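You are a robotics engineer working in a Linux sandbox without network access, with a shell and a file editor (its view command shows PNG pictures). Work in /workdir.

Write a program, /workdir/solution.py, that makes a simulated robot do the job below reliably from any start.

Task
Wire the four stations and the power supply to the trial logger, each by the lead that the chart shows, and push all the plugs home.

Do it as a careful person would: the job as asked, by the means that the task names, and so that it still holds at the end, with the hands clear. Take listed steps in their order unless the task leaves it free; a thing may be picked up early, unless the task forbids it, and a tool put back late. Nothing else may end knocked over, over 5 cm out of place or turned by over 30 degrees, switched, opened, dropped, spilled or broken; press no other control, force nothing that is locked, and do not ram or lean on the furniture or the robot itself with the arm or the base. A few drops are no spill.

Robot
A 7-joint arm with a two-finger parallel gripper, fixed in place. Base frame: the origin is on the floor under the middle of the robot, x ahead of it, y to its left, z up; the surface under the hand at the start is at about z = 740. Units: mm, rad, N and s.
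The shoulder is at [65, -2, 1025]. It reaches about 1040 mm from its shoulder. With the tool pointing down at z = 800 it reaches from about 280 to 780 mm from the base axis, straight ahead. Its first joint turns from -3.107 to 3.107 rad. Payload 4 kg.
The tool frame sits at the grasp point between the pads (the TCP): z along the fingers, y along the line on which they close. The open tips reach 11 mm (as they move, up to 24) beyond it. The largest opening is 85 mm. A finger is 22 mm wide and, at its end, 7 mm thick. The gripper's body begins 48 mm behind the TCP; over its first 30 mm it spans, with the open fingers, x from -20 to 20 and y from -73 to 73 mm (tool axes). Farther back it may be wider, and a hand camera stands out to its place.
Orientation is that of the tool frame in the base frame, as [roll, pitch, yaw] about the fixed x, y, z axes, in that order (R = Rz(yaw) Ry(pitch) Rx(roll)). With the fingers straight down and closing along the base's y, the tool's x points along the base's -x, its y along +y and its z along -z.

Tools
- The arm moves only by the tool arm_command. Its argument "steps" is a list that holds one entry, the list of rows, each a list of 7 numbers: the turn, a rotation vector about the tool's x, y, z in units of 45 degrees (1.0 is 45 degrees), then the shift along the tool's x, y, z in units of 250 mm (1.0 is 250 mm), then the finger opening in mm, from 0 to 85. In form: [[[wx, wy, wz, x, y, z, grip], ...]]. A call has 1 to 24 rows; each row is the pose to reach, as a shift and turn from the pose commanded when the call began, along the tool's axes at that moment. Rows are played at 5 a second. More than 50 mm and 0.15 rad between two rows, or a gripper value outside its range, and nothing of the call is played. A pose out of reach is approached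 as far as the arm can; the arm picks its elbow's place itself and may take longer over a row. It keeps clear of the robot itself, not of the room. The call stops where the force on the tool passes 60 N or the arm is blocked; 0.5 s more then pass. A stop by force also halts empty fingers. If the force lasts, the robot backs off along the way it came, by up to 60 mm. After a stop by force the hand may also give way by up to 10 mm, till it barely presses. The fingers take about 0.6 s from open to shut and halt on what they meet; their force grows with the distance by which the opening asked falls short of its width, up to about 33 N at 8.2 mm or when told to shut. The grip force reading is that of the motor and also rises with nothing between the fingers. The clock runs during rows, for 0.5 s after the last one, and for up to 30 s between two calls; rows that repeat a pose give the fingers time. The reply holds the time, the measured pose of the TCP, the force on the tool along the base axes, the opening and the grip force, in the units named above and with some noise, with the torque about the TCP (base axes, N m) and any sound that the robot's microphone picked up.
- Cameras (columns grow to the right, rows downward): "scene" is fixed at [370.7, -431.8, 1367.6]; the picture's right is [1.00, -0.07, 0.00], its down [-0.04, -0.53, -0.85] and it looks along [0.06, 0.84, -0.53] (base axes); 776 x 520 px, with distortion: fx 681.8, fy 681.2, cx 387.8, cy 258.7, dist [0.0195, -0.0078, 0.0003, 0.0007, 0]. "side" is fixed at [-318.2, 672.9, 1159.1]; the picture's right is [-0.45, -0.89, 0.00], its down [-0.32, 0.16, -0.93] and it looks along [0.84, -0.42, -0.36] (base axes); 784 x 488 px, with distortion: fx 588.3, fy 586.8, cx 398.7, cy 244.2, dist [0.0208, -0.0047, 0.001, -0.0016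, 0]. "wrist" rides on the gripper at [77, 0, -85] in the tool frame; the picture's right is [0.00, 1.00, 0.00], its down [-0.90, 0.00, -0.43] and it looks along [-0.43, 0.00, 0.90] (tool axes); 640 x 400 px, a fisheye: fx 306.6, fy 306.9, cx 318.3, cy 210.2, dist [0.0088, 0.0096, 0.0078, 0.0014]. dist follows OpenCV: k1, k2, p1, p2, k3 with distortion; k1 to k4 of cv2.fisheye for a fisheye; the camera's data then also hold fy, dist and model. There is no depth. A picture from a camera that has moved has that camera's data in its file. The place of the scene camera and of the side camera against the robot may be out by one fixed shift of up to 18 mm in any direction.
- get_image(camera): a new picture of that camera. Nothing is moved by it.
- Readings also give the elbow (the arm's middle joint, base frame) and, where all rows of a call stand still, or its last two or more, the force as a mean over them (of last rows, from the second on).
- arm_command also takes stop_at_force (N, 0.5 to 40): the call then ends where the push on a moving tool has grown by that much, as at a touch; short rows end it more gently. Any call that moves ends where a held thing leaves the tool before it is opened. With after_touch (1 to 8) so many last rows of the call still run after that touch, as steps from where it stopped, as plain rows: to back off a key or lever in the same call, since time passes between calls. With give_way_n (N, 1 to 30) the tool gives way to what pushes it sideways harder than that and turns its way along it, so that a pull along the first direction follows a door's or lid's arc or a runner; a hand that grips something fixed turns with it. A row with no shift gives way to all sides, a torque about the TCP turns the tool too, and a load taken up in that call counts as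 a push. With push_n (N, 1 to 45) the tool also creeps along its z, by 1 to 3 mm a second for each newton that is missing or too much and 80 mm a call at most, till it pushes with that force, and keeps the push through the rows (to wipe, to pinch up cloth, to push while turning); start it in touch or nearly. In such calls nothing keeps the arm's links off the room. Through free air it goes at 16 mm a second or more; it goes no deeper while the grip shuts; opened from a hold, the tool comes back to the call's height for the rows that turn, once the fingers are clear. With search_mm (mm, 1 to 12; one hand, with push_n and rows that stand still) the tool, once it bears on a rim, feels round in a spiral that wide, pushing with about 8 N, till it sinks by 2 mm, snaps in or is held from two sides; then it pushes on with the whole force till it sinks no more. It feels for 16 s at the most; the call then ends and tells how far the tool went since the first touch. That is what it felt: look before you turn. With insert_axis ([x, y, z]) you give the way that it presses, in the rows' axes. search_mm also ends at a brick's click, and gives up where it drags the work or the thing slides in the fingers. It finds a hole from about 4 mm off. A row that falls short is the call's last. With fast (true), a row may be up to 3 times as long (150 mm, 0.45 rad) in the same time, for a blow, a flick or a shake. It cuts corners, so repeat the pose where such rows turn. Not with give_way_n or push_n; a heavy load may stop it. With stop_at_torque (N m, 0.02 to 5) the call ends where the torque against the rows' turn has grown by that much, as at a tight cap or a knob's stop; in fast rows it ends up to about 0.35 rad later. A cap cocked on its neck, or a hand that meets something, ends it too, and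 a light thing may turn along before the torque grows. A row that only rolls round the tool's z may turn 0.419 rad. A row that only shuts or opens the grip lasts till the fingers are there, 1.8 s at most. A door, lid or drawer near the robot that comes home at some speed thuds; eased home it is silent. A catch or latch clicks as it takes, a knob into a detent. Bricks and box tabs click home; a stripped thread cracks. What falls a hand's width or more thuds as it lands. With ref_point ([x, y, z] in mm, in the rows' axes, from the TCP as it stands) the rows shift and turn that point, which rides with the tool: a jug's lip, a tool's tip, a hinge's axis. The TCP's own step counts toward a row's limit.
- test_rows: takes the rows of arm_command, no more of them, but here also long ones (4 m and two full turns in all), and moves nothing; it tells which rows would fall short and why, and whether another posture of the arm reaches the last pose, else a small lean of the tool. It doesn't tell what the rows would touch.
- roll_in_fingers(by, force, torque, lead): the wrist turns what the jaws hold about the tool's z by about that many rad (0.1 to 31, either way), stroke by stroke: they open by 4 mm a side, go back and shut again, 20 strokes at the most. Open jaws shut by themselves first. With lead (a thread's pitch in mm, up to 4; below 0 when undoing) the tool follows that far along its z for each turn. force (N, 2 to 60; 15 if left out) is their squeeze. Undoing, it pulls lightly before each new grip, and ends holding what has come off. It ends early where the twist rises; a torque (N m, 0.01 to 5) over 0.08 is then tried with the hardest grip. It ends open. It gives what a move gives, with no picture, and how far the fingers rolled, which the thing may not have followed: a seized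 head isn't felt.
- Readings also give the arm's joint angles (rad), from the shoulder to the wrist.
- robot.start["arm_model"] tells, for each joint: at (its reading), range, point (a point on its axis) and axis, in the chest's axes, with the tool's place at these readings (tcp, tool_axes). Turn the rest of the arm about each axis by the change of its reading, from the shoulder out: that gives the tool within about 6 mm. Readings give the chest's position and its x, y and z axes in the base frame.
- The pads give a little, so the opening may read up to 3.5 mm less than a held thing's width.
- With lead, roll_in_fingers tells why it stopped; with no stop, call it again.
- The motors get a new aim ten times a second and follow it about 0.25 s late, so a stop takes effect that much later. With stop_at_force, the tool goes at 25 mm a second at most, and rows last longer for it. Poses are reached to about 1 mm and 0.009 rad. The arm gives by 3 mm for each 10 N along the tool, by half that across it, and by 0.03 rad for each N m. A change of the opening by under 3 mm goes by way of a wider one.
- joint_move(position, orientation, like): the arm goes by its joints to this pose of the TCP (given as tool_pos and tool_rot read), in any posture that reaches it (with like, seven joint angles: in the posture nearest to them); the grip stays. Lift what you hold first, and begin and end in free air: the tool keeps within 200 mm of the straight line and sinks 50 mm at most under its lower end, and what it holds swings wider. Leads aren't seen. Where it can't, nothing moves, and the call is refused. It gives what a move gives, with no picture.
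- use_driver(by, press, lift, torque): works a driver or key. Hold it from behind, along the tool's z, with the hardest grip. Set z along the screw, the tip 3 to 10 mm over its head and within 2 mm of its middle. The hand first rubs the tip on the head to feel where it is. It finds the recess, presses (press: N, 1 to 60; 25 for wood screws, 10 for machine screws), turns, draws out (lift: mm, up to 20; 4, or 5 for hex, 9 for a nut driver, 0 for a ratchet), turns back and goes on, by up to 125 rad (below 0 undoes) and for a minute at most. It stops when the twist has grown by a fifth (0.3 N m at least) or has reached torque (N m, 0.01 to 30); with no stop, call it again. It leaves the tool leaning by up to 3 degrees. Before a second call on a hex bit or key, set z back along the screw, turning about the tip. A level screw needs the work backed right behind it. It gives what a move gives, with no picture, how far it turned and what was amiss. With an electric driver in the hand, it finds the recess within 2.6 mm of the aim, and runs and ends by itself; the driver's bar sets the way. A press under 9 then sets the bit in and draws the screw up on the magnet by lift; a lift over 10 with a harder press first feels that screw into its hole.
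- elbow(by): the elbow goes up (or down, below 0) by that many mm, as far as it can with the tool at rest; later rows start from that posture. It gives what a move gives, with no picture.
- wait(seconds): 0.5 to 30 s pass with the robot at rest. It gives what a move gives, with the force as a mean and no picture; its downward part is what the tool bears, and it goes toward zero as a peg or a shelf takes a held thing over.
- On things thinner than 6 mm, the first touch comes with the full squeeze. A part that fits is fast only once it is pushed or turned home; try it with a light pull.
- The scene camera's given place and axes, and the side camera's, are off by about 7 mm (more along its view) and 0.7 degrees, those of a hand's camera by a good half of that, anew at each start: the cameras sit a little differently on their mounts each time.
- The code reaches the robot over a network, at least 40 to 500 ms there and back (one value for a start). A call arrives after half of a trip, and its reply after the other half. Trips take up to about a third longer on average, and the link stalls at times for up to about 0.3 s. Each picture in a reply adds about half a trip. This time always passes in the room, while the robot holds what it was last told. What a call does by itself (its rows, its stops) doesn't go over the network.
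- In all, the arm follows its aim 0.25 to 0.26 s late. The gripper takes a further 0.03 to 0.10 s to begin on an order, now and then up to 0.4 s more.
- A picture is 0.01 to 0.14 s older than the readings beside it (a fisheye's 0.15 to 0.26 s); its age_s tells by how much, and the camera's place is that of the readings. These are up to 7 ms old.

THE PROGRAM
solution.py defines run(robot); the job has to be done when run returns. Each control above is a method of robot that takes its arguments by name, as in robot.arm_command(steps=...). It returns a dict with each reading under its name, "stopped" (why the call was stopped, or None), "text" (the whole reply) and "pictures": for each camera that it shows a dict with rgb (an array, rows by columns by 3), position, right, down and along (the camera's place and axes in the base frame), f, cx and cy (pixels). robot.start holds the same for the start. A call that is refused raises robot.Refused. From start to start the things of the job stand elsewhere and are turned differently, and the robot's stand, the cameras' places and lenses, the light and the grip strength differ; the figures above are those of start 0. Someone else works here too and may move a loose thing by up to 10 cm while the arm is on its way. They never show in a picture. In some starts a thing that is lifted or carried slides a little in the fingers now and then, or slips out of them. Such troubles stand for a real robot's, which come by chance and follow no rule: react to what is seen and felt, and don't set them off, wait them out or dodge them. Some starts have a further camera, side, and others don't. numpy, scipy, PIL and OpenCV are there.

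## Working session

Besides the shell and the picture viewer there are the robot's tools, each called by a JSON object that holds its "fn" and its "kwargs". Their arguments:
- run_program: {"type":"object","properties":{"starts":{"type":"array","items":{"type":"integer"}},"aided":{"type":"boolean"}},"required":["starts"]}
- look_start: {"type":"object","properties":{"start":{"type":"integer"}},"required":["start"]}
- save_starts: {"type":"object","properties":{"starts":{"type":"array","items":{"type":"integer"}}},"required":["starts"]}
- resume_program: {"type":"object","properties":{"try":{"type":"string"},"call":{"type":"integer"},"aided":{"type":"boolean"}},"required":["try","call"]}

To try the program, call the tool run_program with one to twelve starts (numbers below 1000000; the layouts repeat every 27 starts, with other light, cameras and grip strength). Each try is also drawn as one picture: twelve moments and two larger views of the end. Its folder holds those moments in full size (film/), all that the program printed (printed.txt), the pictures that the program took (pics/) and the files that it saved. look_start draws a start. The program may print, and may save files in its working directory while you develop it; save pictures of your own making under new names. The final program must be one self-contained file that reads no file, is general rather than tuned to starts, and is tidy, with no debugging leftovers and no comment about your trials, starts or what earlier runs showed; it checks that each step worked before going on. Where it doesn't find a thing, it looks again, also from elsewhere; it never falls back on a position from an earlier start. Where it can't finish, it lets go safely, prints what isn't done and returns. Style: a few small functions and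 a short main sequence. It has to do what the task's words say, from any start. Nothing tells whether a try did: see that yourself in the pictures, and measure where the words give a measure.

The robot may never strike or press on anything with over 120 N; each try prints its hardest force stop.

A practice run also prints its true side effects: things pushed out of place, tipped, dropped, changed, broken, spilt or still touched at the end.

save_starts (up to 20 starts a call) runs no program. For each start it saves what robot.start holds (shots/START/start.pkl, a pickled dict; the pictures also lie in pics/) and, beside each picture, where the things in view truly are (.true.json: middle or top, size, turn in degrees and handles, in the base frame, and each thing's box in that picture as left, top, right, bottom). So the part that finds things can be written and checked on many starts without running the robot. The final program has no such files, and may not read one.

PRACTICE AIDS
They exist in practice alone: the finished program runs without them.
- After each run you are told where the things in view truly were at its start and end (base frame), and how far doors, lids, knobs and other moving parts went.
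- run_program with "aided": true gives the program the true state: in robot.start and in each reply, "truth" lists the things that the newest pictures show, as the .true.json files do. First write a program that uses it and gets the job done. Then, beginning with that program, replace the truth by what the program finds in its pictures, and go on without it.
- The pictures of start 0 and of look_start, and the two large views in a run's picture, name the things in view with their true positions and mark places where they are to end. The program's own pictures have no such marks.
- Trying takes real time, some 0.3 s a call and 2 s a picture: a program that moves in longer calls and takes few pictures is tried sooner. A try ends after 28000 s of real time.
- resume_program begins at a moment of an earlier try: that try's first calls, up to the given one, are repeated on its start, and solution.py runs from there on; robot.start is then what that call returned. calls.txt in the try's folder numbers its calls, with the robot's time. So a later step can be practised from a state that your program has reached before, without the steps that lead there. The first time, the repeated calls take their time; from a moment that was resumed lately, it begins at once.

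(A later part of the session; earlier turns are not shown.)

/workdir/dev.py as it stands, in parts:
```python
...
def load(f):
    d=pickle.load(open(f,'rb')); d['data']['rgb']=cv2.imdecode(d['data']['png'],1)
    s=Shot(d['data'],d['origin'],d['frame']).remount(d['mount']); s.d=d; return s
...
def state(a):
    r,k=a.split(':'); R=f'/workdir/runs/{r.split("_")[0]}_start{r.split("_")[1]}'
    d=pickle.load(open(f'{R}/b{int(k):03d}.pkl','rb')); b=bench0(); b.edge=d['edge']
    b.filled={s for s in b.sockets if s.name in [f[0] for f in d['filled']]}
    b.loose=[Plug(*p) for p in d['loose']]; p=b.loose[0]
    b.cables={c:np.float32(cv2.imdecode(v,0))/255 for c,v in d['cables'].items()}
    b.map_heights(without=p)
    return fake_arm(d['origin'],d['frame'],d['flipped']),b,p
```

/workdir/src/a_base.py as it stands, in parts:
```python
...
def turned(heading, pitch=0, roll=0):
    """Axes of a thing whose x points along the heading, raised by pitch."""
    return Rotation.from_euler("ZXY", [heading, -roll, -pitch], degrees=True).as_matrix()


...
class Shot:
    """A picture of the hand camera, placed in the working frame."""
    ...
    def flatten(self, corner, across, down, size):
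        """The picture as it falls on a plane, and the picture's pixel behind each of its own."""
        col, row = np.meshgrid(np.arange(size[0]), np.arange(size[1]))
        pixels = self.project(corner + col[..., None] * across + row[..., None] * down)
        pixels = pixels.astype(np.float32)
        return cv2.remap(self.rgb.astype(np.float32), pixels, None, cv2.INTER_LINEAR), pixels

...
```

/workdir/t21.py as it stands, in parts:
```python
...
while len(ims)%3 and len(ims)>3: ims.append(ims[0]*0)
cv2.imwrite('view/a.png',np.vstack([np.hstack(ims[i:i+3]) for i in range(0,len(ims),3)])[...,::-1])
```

{"fn": "run_program", "kwargs": {"starts": [486,487,489,490,491,493,495,496,499,500,502,504]}}

```text
start 486: the program ran to its end; ended at 1024 s after 376 calls; force stops 0; side effects: none; picture: runs/030_start486/film.png
truly, at the start (base frame, mm): red lead middle [260.0, 497.0, 742.0]; red plug middle [349.0, 365.0, 747.0], turned -139.0 degrees; red plug middle [376.0, 389.0, 747.0], turned -139.0 degrees; yellow lead middle [234.0, 637.0, 742.0]; yellow plug middle [310.0, 498.0, 747.0], turned -145.0 degrees; yellow plug middle [340.0, 519.0, 747.0], turned -145.0 degrees; green lead middle [186.0, 429.0, 742.0]; green plug middle [297.0, 315.0, 747.0], turned -129.0 degrees; green plug middle [320.0, 343.0, 747.0], turned -129.0 degrees; blue lead middle [474.0, 123.0, 742.0]; blue plug middle [362.0, 221.0, 746.0], turned 42.0 degrees; blue plug middle [389.0, 245.0, 746.0], turned 41.0 degrees; white lead middle [677.0, 163.0, 742.0]; white plug middle [558.0, 240.0, 747.0], turned 64.0 degrees; white plug middle [573.0, 272.0, 747.0], turned 64.0 degrees; wiring chart middle [705.0, 558.0, 873.0], turned -52.0 degrees
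truly, at the end (base frame, mm): red lead middle [231.0, 457.0, 757.0]; red plug middle [274.0, 634.0, 780.0], turned -45.0 degrees; red plug middle [385.0, 428.0, 780.0], turned -44.0 degrees; yellow lead middle [259.0, 395.0, 756.0]; yellow plug middle [414.0, 400.0, 780.0], turned -45.0 degrees; yellow plug middle [344.0, 564.0, 780.0], turned -45.0 degrees; green lead middle [452.0, 205.0, 758.0]; green plug middle [631.0, 277.0, 780.0], turned -45.0 degrees; green plug middle [442.0, 371.0, 780.0], turned -45.0 degrees; blue lead middle [568.0, 197.0, 767.0]; blue plug middle [463.0, 335.0, 780.0], turned -44.0 degrees; blue plug middle [694.0, 199.0, 780.0], turned -45.0 degrees; white lead middle [558.0, 127.0, 758.0]; white plug middle [491.0, 307.0, 780.0], turned -44.0 degrees; white plug middle [765.0, 128.0, 780.0], turned -44.0 degrees; wiring chart middle [705.0, 558.0, 873.0], turned -52.0 degrees
white plug is home in DC IN
white plug is home in POWER
blue plug is home in DATA
blue plug is home in READER
green plug is home in FORCE
green plug is home in CH 3
red plug is home in TOUCH
red plug is home in CH 1
yellow plug is home in CH 2
yellow plug brought into the open
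yellow plug is home in ROTARY
All ten plugs are home.

start 487: the program ran to its end; ended at 1051 s after 414 calls; force stops 0; side effects: none; picture: runs/030_start487/film.png
truly, at the start (base frame, mm): red lead middle [226.0, 508.0, 743.0]; red plug middle [327.0, 391.0, 747.0], turned -136.0 degrees; red plug middle [354.0, 408.0, 747.0], turned -134.0 degrees; yellow lead middle [227.0, 642.0, 742.0]; yellow plug middle [304.0, 503.0, 747.0], turned -145.0 degrees; yellow plug middle [333.0, 523.0, 747.0], turned -145.0 degrees; green lead middle [220.0, 445.0, 743.0]; green plug middle [301.0, 306.0, 747.0], turned -145.0 degrees; green plug middle [327.0, 331.0, 747.0], turned -136.0 degrees; blue lead middle [548.0, 95.0, 742.0]; blue plug middle [421.0, 173.0, 746.0], turned 51.0 degrees; blue plug middle [444.0, 201.0, 746.0], turned 51.0 degrees; white lead middle [526.0, 199.0, 742.0]; white plug middle [387.0, 250.0, 747.0], turned 63.0 degrees; white plug middle [403.0, 282.0, 747.0], turned 63.0 degrees
truly, at the end (base frame, mm): red lead middle [216.0, 446.0, 755.0]; red plug middle [385.0, 428.0, 780.0], turned -45.0 degrees; red plug middle [273.0, 634.0, 780.0], turned -45.0 degrees; yellow lead middle [260.0, 392.0, 757.0]; yellow plug middle [414.0, 400.0, 780.0], turned -45.0 degrees; yellow plug middle [344.0, 563.0, 780.0], turned -45.0 degrees; green lead middle [435.0, 230.0, 755.0]; green plug middle [631.0, 277.0, 780.0], turned -45.0 degrees; green plug middle [442.0, 371.0, 780.0], turned -45.0 degrees; blue lead middle [511.0, 162.0, 757.0]; blue plug middle [463.0, 335.0, 779.0], turned -45.0 degrees; blue plug middle [694.0, 199.0, 780.0], turned -45.0 degrees; white lead middle [551.0, 131.0, 755.0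]; white plug middle [491.0, 307.0, 780.0], turned -45.0 degrees; white plug middle [765.0, 128.0, 780.0], turned -45.0 degrees; wiring chart middle [602.0, 686.0, 873.0], turned -54.0 degrees
white plug is home in DC IN
blue plug is home in DATA
white plug brought into the open
blue plug is home in READER
white plug is home in POWER
green plug is home in FORCE
green plug is home in CH 3
red plug is home in TOUCH
will try again: the red plug is not rightly in the fingers (gap 3.9 mm)
red plug brought into the open
red plug is home in CH 1
yellow plug is home in CH 2
yellow plug is home in ROTARY
All ten plugs are home.

start 489: the program ran to its end; ended at 954 s after 352 calls; force stops 0; side effects: none; picture: runs/030_start489/film.png
truly, at the start (base frame, mm): red lead middle [335.0, 449.0, 753.0]; red plug middle [418.0, 313.0, 747.0], turned 145.0 degrees; red plug middle [446.0, 338.0, 747.0], turned 157.0 degrees; yellow lead middle [246.0, 539.0, 743.0]; yellow plug middle [359.0, 466.0, 747.0], turned -106.0 degrees; yellow plug middle [408.0, 472.0, 747.0], turned -119.0 degrees; green lead middle [307.0, 356.0, 742.0]; green plug middle [381.0, 214.0, 747.0], turned -147.0 degrees; green plug middle [409.0, 236.0, 747.0], turned -147.0 degrees; blue lead middle [628.0, -27.0, 742.0]; blue plug middle [537.0, 91.0, 746.0], turned 31.0 degrees; blue plug middle [568.0, 109.0, 746.0], turned 31.0 degrees; white lead middle [613.0, 114.0, 742.0]; white plug middle [476.0, 170.0, 747.0], turned 60.0 degrees; white plug middle [494.0, 201.0, 747.0], turned 60.0 degrees
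truly, at the end (base frame, mm): red lead middle [313.0, 397.0, 759.0]; red plug middle [344.0, 563.0, 780.0], turned 125.0 degrees; red plug middle [456.0, 357.0, 780.0], turned -45.0 degrees; yellow lead middle [323.0, 333.0, 757.0]; yellow plug middle [484.0, 329.0, 780.0], turned -45.0 degrees; yellow plug middle [415.0, 493.0, 780.0], turned -45.0 degrees; green lead middle [523.0, 134.0, 759.0]; green plug middle [701.0, 206.0, 780.0], turned -45.0 degrees; green plug middle [513.0, 300.0, 780.0], turned -44.0 degrees; blue lead middle [571.0, 96.0, 756.0]; blue plug middle [533.0, 265.0, 780.0], turned -45.0 degrees; blue plug middle [765.0, 128.0, 780.0], turned -45.0 degrees; white lead middle [633.0, 50.0, 756.0]; white plug middle [562.0, 237.0, 780.0], turned -45.0 degrees; white plug middle [836.0, 58.0, 780.0], turned -45.0 degrees; wiring chart middle [670.0, 551.0, 873.0], turned -45.0 degrees
white plug is home in POWER
white plug is home in DC IN
blue plug is home in DATA
blue plug is home in READER
green plug is home in FORCE
green plug is home in CH 3
red plug is home in TOUCH
red plug is home in CH 1
yellow plug is home in CH 2
yellow plug is home in ROTARY
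All ten plugs are home.

start 490: the program ran to its end; ended at 937 s after 377 calls; force stops 0; side effects: none; picture: runs/030_start490/film.png
truly, at the start (base frame, mm): red lead middle [221.0, 450.0, 743.0]; red plug middle [316.0, 322.0, 747.0], turned -137.0 degrees; red plug middle [341.0, 348.0, 747.0], turned -136.0 degrees; yellow lead middle [188.0, 546.0, 743.0]; yellow plug middle [298.0, 434.0, 747.0], turned -129.0 degrees; yellow plug middle [322.0, 461.0, 747.0], turned -128.0 degrees; green lead middle [178.0, 391.0, 742.0]; green plug middle [265.0, 257.0, 747.0], turned -141.0 degrees; green plug middle [293.0, 280.0, 747.0], turned -141.0 degrees; blue lead middle [514.0, 58.0, 742.0]; blue plug middle [388.0, 136.0, 746.0], turned 61.0 degrees; blue plug middle [413.0, 166.0, 746.0], turned 50.0 degrees; white lead middle [624.0, 57.0, 742.0]; white plug middle [533.0, 174.0, 747.0], turned 29.0 degrees; white plug middle [566.0, 194.0, 747.0], turned 31.0 degrees
truly, at the end (base frame, mm): red lead middle [257.0, 352.0, 761.0]; red plug middle [385.0, 357.0, 780.0], turned -45.0 degrees; red plug middle [274.0, 564.0, 780.0], turned -45.0 degrees; yellow lead middle [254.0, 355.0, 756.0]; yellow plug middle [413.0, 329.0, 780.0], turned -45.0 degrees; yellow plug middle [344.0, 493.0, 780.0], turned -45.0 degrees; green lead middle [451.0, 135.0, 758.0]; green plug middle [631.0, 207.0, 780.0], turned -45.0 degrees; green plug middle [442.0, 301.0, 780.0], turned -45.0 degrees; blue lead middle [527.0, 125.0, 767.0]; blue plug middle [463.0, 265.0, 780.0], turned -45.0 degrees; blue plug middle [694.0, 128.0, 780.0], turned -45.0 degrees; white lead middle [557.0, 57.0, 755.0]; white plug middle [491.0, 237.0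, 780.0], turned -45.0 degrees; white plug middle [765.0, 58.0, 780.0], turned -45.0 degrees; wiring chart middle [638.0, 565.0, 873.0], turned -61.0 degrees
white plug is home in POWER
white plug is home in DC IN
blue plug is home in DATA
blue plug is home in READER
green plug is home in FORCE
green plug is home in CH 3
red plug is home in TOUCH
red plug is home in CH 1
will try again: the fingers did not get down beside the lead
yellow plug brought into the open
yellow plug is home in CH 2
yellow plug is home in ROTARY
All ten plugs are home.

start 491: the program ran to its end; ended at 895 s after 372 calls; force stops 0; side effects: none; picture: runs/030_start491/film.png
truly, at the start (base frame, mm): red lead middle [370.0, 466.0, 742.0]; red plug middle [455.0, 331.0, 747.0], turned -141.0 degrees; red plug middle [483.0, 353.0, 747.0], turned -141.0 degrees; yellow lead middle [349.0, 606.0, 742.0]; yellow plug middle [424.0, 465.0, 747.0], turned -145.0 degrees; yellow plug middle [453.0, 486.0, 747.0], turned -145.0 degrees; green lead middle [321.0, 418.0, 742.0]; green plug middle [394.0, 276.0, 747.0], turned -146.0 degrees; green plug middle [424.0, 296.0, 747.0], turned -146.0 degrees; blue lead middle [604.0, 61.0, 744.0]; blue plug middle [487.0, 163.0, 746.0], turned 48.0 degrees; blue plug middle [519.0, 171.0, 746.0], turned 52.0 degrees; white lead middle [591.0, 125.0, 742.0]; white plug middle [509.0, 249.0, 747.0], turned 26.0 degrees; white plug middle [543.0, 264.0, 747.0], turned 29.0 degrees
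truly, at the end (base frame, mm): red lead middle [337.0, 422.0, 757.0]; red plug middle [380.0, 599.0, 780.0], turned -45.0 degrees; red plug middle [491.0, 392.0, 780.0], turned -45.0 degrees; yellow lead middle [365.0, 359.0, 756.0]; yellow plug middle [520.0, 364.0, 780.0], turned -45.0 degrees; yellow plug middle [450.0, 528.0, 780.0], turned -45.0 degrees; green lead middle [558.0, 169.0, 758.0]; green plug middle [737.0, 242.0, 780.0], turned -45.0 degrees; green plug middle [548.0, 336.0, 780.0], turned -45.0 degrees; blue lead middle [607.0, 130.0, 758.0]; blue plug middle [569.0, 300.0, 780.0], turned -44.0 degrees; blue plug middle [800.0, 164.0, 780.0], turned -45.0 degrees; white lead middle [664.0, 91.0, 755.0]; white plug middle [597.0, 272.0, 780.0], turned -44.0 degrees; white plug middle [871.0, 93.0, 780.0], turned -45.0 degrees; wiring chart middle [782.0, 602.0, 873.0], turned -46.0 degrees
white plug is home in POWER
white plug is home in DC IN
blue plug is home in DATA
blue plug is home in READER
green plug is home in FORCE
green plug is home in CH 3
red plug is home in TOUCH
red plug is home in CH 1
yellow plug is home in CH 2
yellow plug brought into the open
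yellow plug is home in ROTARY
All ten plugs are home.

start 493: the program ran to its end; ended at 827 s after 376 calls; force stops 0; side effects: none; picture: runs/030_start493/film.png
truly, at the start (base frame, mm): red lead middle [395.0, 323.0, 742.0]; red plug middle [504.0, 207.0, 747.0], turned -130.0 degrees; red plug middle [528.0, 235.0, 747.0], turned -130.0 degrees; yellow lead middle [519.0, 398.0, 742.0]; yellow plug middle [626.0, 379.0, 747.0], turned -147.0 degrees; yellow plug middle [656.0, 399.0, 747.0], turned -147.0 degrees; green lead middle [304.0, 288.0, 742.0]; green plug middle [421.0, 180.0, 747.0], turned -126.0 degrees; green plug middle [442.0, 209.0, 747.0], turned -126.0 degrees; blue lead middle [690.0, -42.0, 743.0]; blue plug middle [555.0, 37.0, 746.0], turned 56.0 degrees; blue plug middle [586.0, 51.0, 746.0], turned 57.0 degrees; white lead middle [680.0, 24.0, 743.0]; white plug middle [581.0, 139.0, 747.0], turned 37.0 degrees; white plug middle [613.0, 152.0, 747.0], turned 36.0 degrees
truly, at the end (base frame, mm): red lead middle [357.0, 303.0, 757.0]; red plug middle [527.0, 286.0, 780.0], turned -45.0 degrees; red plug middle [415.0, 493.0, 780.0], turned -45.0 degrees; yellow lead middle [501.0, 275.0, 781.0]; yellow plug middle [555.0, 258.0, 780.0], turned -45.0 degrees; yellow plug middle [486.0, 422.0, 780.0], turned -45.0 degrees; green lead middle [592.0, 64.0, 758.0]; green plug middle [772.0, 136.0, 780.0], turned -45.0 degrees; green plug middle [583.0, 230.0, 780.0], turned -45.0 degrees; blue lead middle [711.0, 56.0, 770.0]; blue plug middle [604.0, 194.0, 780.0], turned -45.0 degrees; blue plug middle [835.0, 58.0, 780.0], turned -46.0 degrees; white lead middle [719.0, 14.0, 765.0]; white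 plug middle [906.0, -13.0, 780.0], turned -45.0 degrees; white plug middle [633.0, 166.0, 780.0], turned -45.0 degrees; wiring chart middle [810.0, 503.0, 873.0], turned -44.0 degrees
white plug is home in POWER
white plug is home in DC IN
blue plug is home in DATA
blue plug is home in READER
green plug is home in FORCE
green plug is home in CH 3
red plug is home in TOUCH
red plug is home in CH 1
yellow plug is home in ROTARY
yellow plug brought into the open
yellow plug is home in CH 2
All ten plugs are home.

start 495: the program ran to its end; ended at 909 s after 374 calls; force stops 0; side effects: none; picture: runs/030_start495/film.png
truly, at the start (base frame, mm): red lead middle [367.0, 379.0, 742.0]; red plug middle [462.0, 255.0, 747.0], turned -144.0 degrees; red plug middle [491.0, 277.0, 747.0], turned -144.0 degrees; yellow lead middle [327.0, 500.0, 742.0]; yellow plug middle [429.0, 378.0, 747.0], turned -133.0 degrees; yellow plug middle [454.0, 404.0, 747.0], turned -133.0 degrees; green lead middle [270.0, 328.0, 742.0]; green plug middle [373.0, 206.0, 747.0], turned -134.0 degrees; green plug middle [398.0, 232.0, 747.0], turned -134.0 degrees; blue lead middle [643.0, 28.0, 742.0]; blue plug middle [509.0, 92.0, 746.0], turned 57.0 degrees; blue plug middle [528.0, 122.0, 746.0], turned 57.0 degrees; white lead middle [748.0, 38.0, 742.0]; white plug middle [650.0, 150.0, 747.0], turned 34.0 degrees; white plug middle [680.0, 170.0, 747.0], turned 34.0 degrees
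truly, at the end (base frame, mm): red lead middle [337.0, 354.0, 755.0]; red plug middle [380.0, 528.0, 780.0], turned -45.0 degrees; red plug middle [491.0, 322.0, 780.0], turned -45.0 degrees; yellow lead middle [365.0, 289.0, 756.0]; yellow plug middle [520.0, 293.0, 780.0], turned -45.0 degrees; yellow plug middle [450.0, 457.0, 780.0], turned -45.0 degrees; green lead middle [557.0, 99.0, 758.0]; green plug middle [737.0, 171.0, 780.0], turned -45.0 degrees; green plug middle [548.0, 265.0, 780.0], turned -45.0 degrees; blue lead middle [670.0, 91.0, 767.0]; blue plug middle [569.0, 230.0, 780.0], turned -45.0 degrees; blue plug middle [800.0, 93.0, 780.0], turned -45.0 degrees; white lead middle [663.0, 21.0, 756.0]; white plug middle [597.0, 201.0, 780.0], turned -45.0 degrees; white plug middle [871.0, 22.0, 780.0], turned -45.0 degrees; wiring chart middle [769.0, 543.0, 873.0], turned -51.0 degrees
white plug is home in POWER
white plug is home in DC IN
blue plug is home in DATA
blue plug is home in READER
green plug is home in FORCE
green plug is home in CH 3
red plug is home in TOUCH
red plug is home in CH 1
yellow plug is home in CH 2
yellow plug brought into the open
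yellow plug is home in ROTARY
All ten plugs are home.

start 496: the program ran to its end; ended at 859 s after 412 calls; force stops 0; side effects: none; picture: runs/030_start496/film.png
truly, at the start (base frame, mm): red lead middle [352.0, 444.0, 742.0]; red plug middle [466.0, 332.0, 747.0], turned -128.0 degrees; red plug middle [488.0, 361.0, 747.0], turned -128.0 degrees; yellow lead middle [325.0, 576.0, 742.0]; yellow plug middle [422.0, 450.0, 747.0], turned -136.0 degrees; yellow plug middle [448.0, 475.0, 747.0], turned -136.0 degrees; green lead middle [298.0, 362.0, 742.0]; green plug middle [411.0, 250.0, 747.0], turned -128.0 degrees; green plug middle [433.0, 279.0, 747.0], turned -128.0 degrees; blue lead middle [616.0, 40.0, 742.0]; blue plug middle [513.0, 147.0, 746.0], turned 37.0 degrees; blue plug middle [541.0, 168.0, 746.0], turned 37.0 degrees; white lead middle [755.0, 105.0, 742.0]; white plug middle [651.0, 210.0, 747.0], turned 38.0 degrees; white plug middle [679.0, 232.0, 747.0], turned 38.0 degrees
truly, at the end (base frame, mm): red lead middle [337.0, 422.0, 755.0]; red plug middle [380.0, 599.0, 780.0], turned -45.0 degrees; red plug middle [491.0, 392.0, 780.0], turned -45.0 degrees; yellow lead middle [365.0, 360.0, 756.0]; yellow plug middle [519.0, 364.0, 780.0], turned -46.0 degrees; yellow plug middle [450.0, 528.0, 780.0], turned -45.0 degrees; green lead middle [557.0, 169.0, 758.0]; green plug middle [736.0, 241.0, 780.0], turned -45.0 degrees; green plug middle [548.0, 336.0, 780.0], turned -45.0 degrees; blue lead middle [609.0, 127.0, 755.0]; blue plug middle [569.0, 299.0, 780.0], turned -41.0 degrees; blue plug middle [800.0, 164.0, 780.0], turned -45.0 degrees; white lead middle [662.0, 92.0, 756.0];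 white plug middle [597.0, 272.0, 780.0], turned -45.0 degrees; white plug middle [871.0, 93.0, 780.0], turned -45.0 degrees; wiring chart middle [803.0, 564.0, 873.0], turned -59.0 degrees
white plug is home in POWER
white plug is home in DC IN
blue plug is home in DATA
will try again: the fingers did not get down beside the lead
blue plug brought into the open
blue plug is home in READER
green plug is home in FORCE
green plug is home in CH 3
red plug is home in TOUCH
red plug is home in CH 1
yellow plug is home in CH 2
yellow plug brought into the open
yellow plug is home in ROTARY
All ten plugs are home.

start 499: the program ran to its end; ended at 1060 s after 390 calls; force stops 0; side effects: none; picture: runs/030_start499/film.png
truly, at the start (base frame, mm): red lead middle [327.0, 491.0, 742.0]; red plug middle [426.0, 371.0, 747.0], turned -141.0 degrees; red plug middle [454.0, 393.0, 747.0], turned -141.0 degrees; yellow lead middle [309.0, 647.0, 742.0]; yellow plug middle [372.0, 508.0, 747.0], turned -161.0 degrees; yellow plug middle [406.0, 520.0, 747.0], turned -161.0 degrees; green lead middle [263.0, 400.0, 742.0]; green plug middle [383.0, 296.0, 747.0], turned -124.0 degrees; green plug middle [403.0, 326.0, 747.0], turned -124.0 degrees; blue lead middle [578.0, 99.0, 742.0]; blue plug middle [468.0, 201.0, 746.0], turned 41.0 degrees; blue plug middle [497.0, 222.0, 746.0], turned 41.0 degrees; white lead middle [644.0, 125.0, 742.0]; white plug middle [548.0, 239.0, 747.0], turned 35.0 degrees; white plug middle [578.0, 258.0, 747.0], turned 29.0 degrees
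truly, at the end (base frame, mm): red lead middle [301.0, 459.0, 756.0]; red plug middle [344.0, 634.0, 780.0], turned -45.0 degrees; red plug middle [456.0, 428.0, 780.0], turned -45.0 degrees; yellow lead middle [337.0, 386.0, 756.0]; yellow plug middle [484.0, 400.0, 780.0], turned -45.0 degrees; yellow plug middle [415.0, 564.0, 780.0], turned -45.0 degrees; green lead middle [522.0, 205.0, 758.0]; green plug middle [701.0, 277.0, 780.0], turned -45.0 degrees; green plug middle [513.0, 371.0, 780.0], turned -45.0 degrees; blue lead middle [571.0, 166.0, 757.0]; blue plug middle [534.0, 335.0, 780.0], turned -45.0 degrees; blue plug middle [765.0, 199.0, 781.0], turned -45.0 degrees; white lead middle [627.0, 127.0, 756.0]; white plug middle [562.0, 307.0, 779.0], turned -45.0 degrees; white plug middle [835.0, 128.0, 780.0], turned -45.0 degrees; wiring chart middle [697.0, 673.0, 873.0], turned -60.0 degrees
white plug is home in POWER
white plug is home in DC IN
blue plug is home in DATA
blue plug brought into the open
blue plug is home in READER
green plug is home in FORCE
green plug is home in CH 3
red plug is home in TOUCH
red plug is home in CH 1
yellow plug is home in CH 2
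yellow plug brought into the open
yellow plug is home in ROTARY
All ten plugs are home.

start 500: the program ran to its end; ended at 884 s after 342 calls; force stops 0; side effects: none; picture: runs/030_start500/film.png
truly, at the start (base frame, mm): red lead middle [292.0, 418.0, 744.0]; red plug middle [418.0, 301.0, 747.0], turned -134.0 degrees; red plug middle [413.0, 348.0, 747.0], turned -138.0 degrees; yellow lead middle [250.0, 533.0, 742.0]; yellow plug middle [369.0, 431.0, 747.0], turned -121.0 degrees; yellow plug middle [391.0, 458.0, 747.0], turned -121.0 degrees; green lead middle [279.0, 372.0, 742.0]; green plug middle [364.0, 237.0, 747.0], turned -141.0 degrees; green plug middle [392.0, 260.0, 747.0], turned -141.0 degrees; blue lead middle [540.0, 81.0, 743.0]; blue plug middle [415.0, 171.0, 746.0], turned 49.0 degrees; blue plug middle [448.0, 191.0, 746.0], turned 45.0 degrees; white lead middle [632.0, 58.0, 743.0]; white plug middle [545.0, 167.0, 747.0], turned 28.0 degrees; white plug middle [564.0, 198.0, 747.0], turned 33.0 degrees
truly, at the end (base frame, mm): red lead middle [286.0, 374.0, 756.0]; red plug middle [456.0, 357.0, 780.0], turned -45.0 degrees; red plug middle [344.0, 563.0, 780.0], turned -45.0 degrees; yellow lead middle [330.0, 322.0, 757.0]; yellow plug middle [484.0, 329.0, 780.0], turned -45.0 degrees; yellow plug middle [415.0, 493.0, 780.0], turned -45.0 degrees; green lead middle [522.0, 134.0, 759.0]; green plug middle [701.0, 206.0, 780.0], turned -45.0 degrees; green plug middle [513.0, 300.0, 780.0], turned -45.0 degrees; blue lead middle [623.0, 133.0, 771.0]; blue plug middle [534.0, 264.0, 780.0], turned -44.0 degrees; blue plug middle [765.0, 128.0, 780.0], turned -45.0 degrees; white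 lead middle [644.0, 59.0, 760.0]; white plug middle [562.0, 237.0, 780.0], turned -45.0 degrees; white plug middle [836.0, 58.0, 780.0], turned -45.0 degrees; wiring chart middle [721.0, 587.0, 873.0], turned -49.0 degrees
white plug is home in POWER
white plug is home in DC IN
blue plug is home in DATA
blue plug is home in READER
green plug is home in FORCE
green plug is home in CH 3
red plug is home in TOUCH
red plug is home in CH 1
yellow plug is home in CH 2
yellow plug is home in ROTARY
All ten plugs are home.

start 502: the program ran to its end; ended at 978 s after 362 calls; force stops 0; side effects: none; picture: runs/030_start502/film.png
truly, at the start (base frame, mm): red lead middle [240.0, 438.0, 742.0]; red plug middle [334.0, 310.0, 747.0], turned -138.0 degrees; red plug middle [360.0, 334.0, 747.0], turned -138.0 degrees; yellow lead middle [235.0, 567.0, 742.0]; yellow plug middle [310.0, 427.0, 747.0], turned -145.0 degrees; yellow plug middle [340.0, 448.0, 747.0], turned -145.0 degrees; green lead middle [197.0, 374.0, 742.0]; green plug middle [289.0, 244.0, 747.0], turned -138.0 degrees; green plug middle [316.0, 268.0, 747.0], turned -138.0 degrees; blue lead middle [439.0, 69.0, 742.0]; blue plug middle [345.0, 184.0, 746.0], turned 32.0 degrees; blue plug middle [376.0, 203.0, 746.0], turned 32.0 degrees; white lead middle [613.0, 130.0, 742.0]; white plug middle [476.0, 171.0, 747.0], turned 79.0 degrees; white plug middle [483.0, 206.0, 747.0], turned 79.0 degrees
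truly, at the end (base frame, mm): red lead middle [229.0, 386.0, 756.0]; red plug middle [274.0, 564.0, 780.0], turned -45.0 degrees; red plug middle [385.0, 357.0, 780.0], turned -45.0 degrees; yellow lead middle [259.0, 324.0, 756.0]; yellow plug middle [413.0, 329.0, 780.0], turned -46.0 degrees; yellow plug middle [344.0, 493.0, 780.0], turned -45.0 degrees; green lead middle [452.0, 134.0, 758.0]; green plug middle [631.0, 207.0, 780.0], turned -45.0 degrees; green plug middle [442.0, 300.0, 780.0], turned -45.0 degrees; blue lead middle [561.0, 126.0, 766.0]; blue plug middle [463.0, 265.0, 780.0], turned -45.0 degrees; blue plug middle [694.0, 128.0, 780.0], turned -45.0 degrees; white lead middle [609.0, 89.0, 760.0]; white plug middle [765.0, 57.0, 780.0], turned -44.0 degrees; white plug middle [491.0, 237.0, 780.0], turned -45.0 degrees; wiring chart middle [580.0, 609.0, 873.0], turned -51.0 degrees
white plug is home in POWER
white plug is home in DC IN
blue plug is home in DATA
blue plug is home in READER
green plug is home in FORCE
green plug is home in CH 3
red plug is home in TOUCH
red plug is home in CH 1
yellow plug is home in CH 2
yellow plug brought into the open
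yellow plug is home in ROTARY
All ten plugs are home.

start 504: the program ran to its end; ended at 1077 s after 408 calls; force stops 0; side effects: none; picture: runs/030_start504/film.png
truly, at the start (base frame, mm): red lead middle [227.0, 502.0, 742.0]; red plug middle [330.0, 381.0, 747.0], turned -133.0 degrees; red plug middle [355.0, 408.0, 747.0], turned -133.0 degrees; yellow lead middle [242.0, 592.0, 742.0]; yellow plug middle [352.0, 477.0, 747.0], turned -129.0 degrees; yellow plug middle [375.0, 505.0, 747.0], turned -129.0 degrees; green lead middle [192.0, 425.0, 742.0]; green plug middle [294.0, 304.0, 747.0], turned -133.0 degrees; green plug middle [319.0, 330.0, 747.0], turned -133.0 degrees; blue lead middle [546.0, 85.0, 742.0]; blue plug middle [426.0, 174.0, 746.0], turned 46.0 degrees; blue plug middle [451.0, 200.0, 746.0], turned 46.0 degrees; white lead middle [557.0, 194.0, 742.0]; white plug middle [443.0, 290.0, 747.0], turned 43.0 degrees; white plug middle [470.0, 315.0, 747.0], turned 43.0 degrees
truly, at the end (base frame, mm): red lead middle [251.0, 410.0, 756.0]; red plug middle [421.0, 392.0, 780.0], turned -45.0 degrees; red plug middle [309.0, 599.0, 780.0], turned -45.0 degrees; yellow lead middle [295.0, 357.0, 757.0]; yellow plug middle [449.0, 364.0, 780.0], turned -45.0 degrees; yellow plug middle [380.0, 528.0, 780.0], turned -44.0 degrees; green lead middle [527.0, 159.0, 757.0]; green plug middle [666.0, 242.0, 780.0], turned -44.0 degrees; green plug middle [477.0, 336.0, 780.0], turned -44.0 degrees; blue lead middle [552.0, 140.0, 759.0]; blue plug middle [730.0, 163.0, 780.0], turned -45.0 degrees; blue plug middle [498.0, 300.0, 780.0], turned -45.0 degrees; white lead middle [611.0, 117.0, 767.0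]; white plug middle [527.0, 272.0, 780.0], turned -44.0 degrees; white plug middle [800.0, 93.0, 780.0], turned 135.0 degrees; wiring chart middle [604.0, 645.0, 873.0], turned -52.0 degrees
white plug is home in DC IN
blue plug is home in READER
blue plug is home in DATA
will try again: there is no room to take hold of the white lead
will try again: there is no room to take hold of the white lead
green plug is home in FORCE
green plug is home in CH 3
will try again: the white plug is not where it was seen
white plug brought into the open
white plug brought into the open
white plug is home in POWER
red plug is home in TOUCH
red plug is home in CH 1
yellow plug is home in CH 2
yellow plug is home in ROTARY
All ten plugs are home.
```

```bash
cd /workdir && cat src/*.py | cmp - solution.py && cp solution.py final_030.py && ls runs/030_start496/pics | tail -18 && ls runs/030_start489/pics | tail -6 && cat runs/030_start496/pics/$(ls runs/030_start496/pics | grep json | tail -1) | head -c 600
```

```text
349_wrist.json
349_wrist.png
351_wrist.json
351_wrist.png
450_wrist.json
450_wrist.png
453_wrist.json
453_wrist.png
455_wrist.json
455_wrist.png
457_wrist.json
457_wrist.png
459_wrist.json
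459_wrist.png
461_wrist.json
461_wrist.png
463_wrist.json
463_wrist.png
396_wrist.json
396_wrist.png
398_wrist.json
398_wrist.png
401_wrist.json
401_wrist.png
{"position": [350.2, 569.3, 1010.1], "right": [0.1755, 0.9844, 0.0042], "down": [0.8886, -0.1603, 0.4298], "along": [0.4238, -0.0717, -0.903], "f": 306.6, "cx": 318.3, "cy": 210.2, "fy": 306.9, "dist": [0.0088, 0.0096, 0.0078, 0.0014], "model": "fisheye", "age_s": 0.185}
```

```bash
cd /workdir && cat > t24.py <<'EOF'
# close view of a true place in the last picture that looks down on it: t24.py RUN:x,y ...
from dev import *
ims=[]
for a in sys.argv[1:]:
    r,p=a.split(':'); p=np.r_[np.array(p.split(','),float),780]; R=f'runs/{r.split("_")[0]}_start{r.split("_")[1]}'
    fs=sorted(glob.glob(R+'/pics/*_wrist.json'))[-7:]
    f=min(fs,key=lambda f:np.linalg.norm((json.load(open(f))['position']-p)[:2]))
    d=json.load(open(f)); d['rgb']=cv2.imread(f[:-4]+'png')[...,::-1].copy()
    s=Shot(d,p-40*Z,turned(-45))
    im,_=s.flatten(np.array([-70,50,40.]),0.25*X,-0.25*Y,(560,480))
    im=np.ascontiguousarray(np.uint8(im)); cv2.putText(im,r+' '+os.path.basename(f)[:3],(5,18),0,.55,(255,0,255),2); ims.append(im)
while len(ims)%3 and len(ims)>3: ims.append(ims[0]*0)
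cv2.imwrite('view/a.png',np.vstack([np.hstack(ims[i:i+3]) for i in range(0,len(ims),3)])[...,::-1])
EOF
python3 t24.py 030_496:569,299 030_489:344,563 030_504:800,93 && echo ok
```

```text
ok
```

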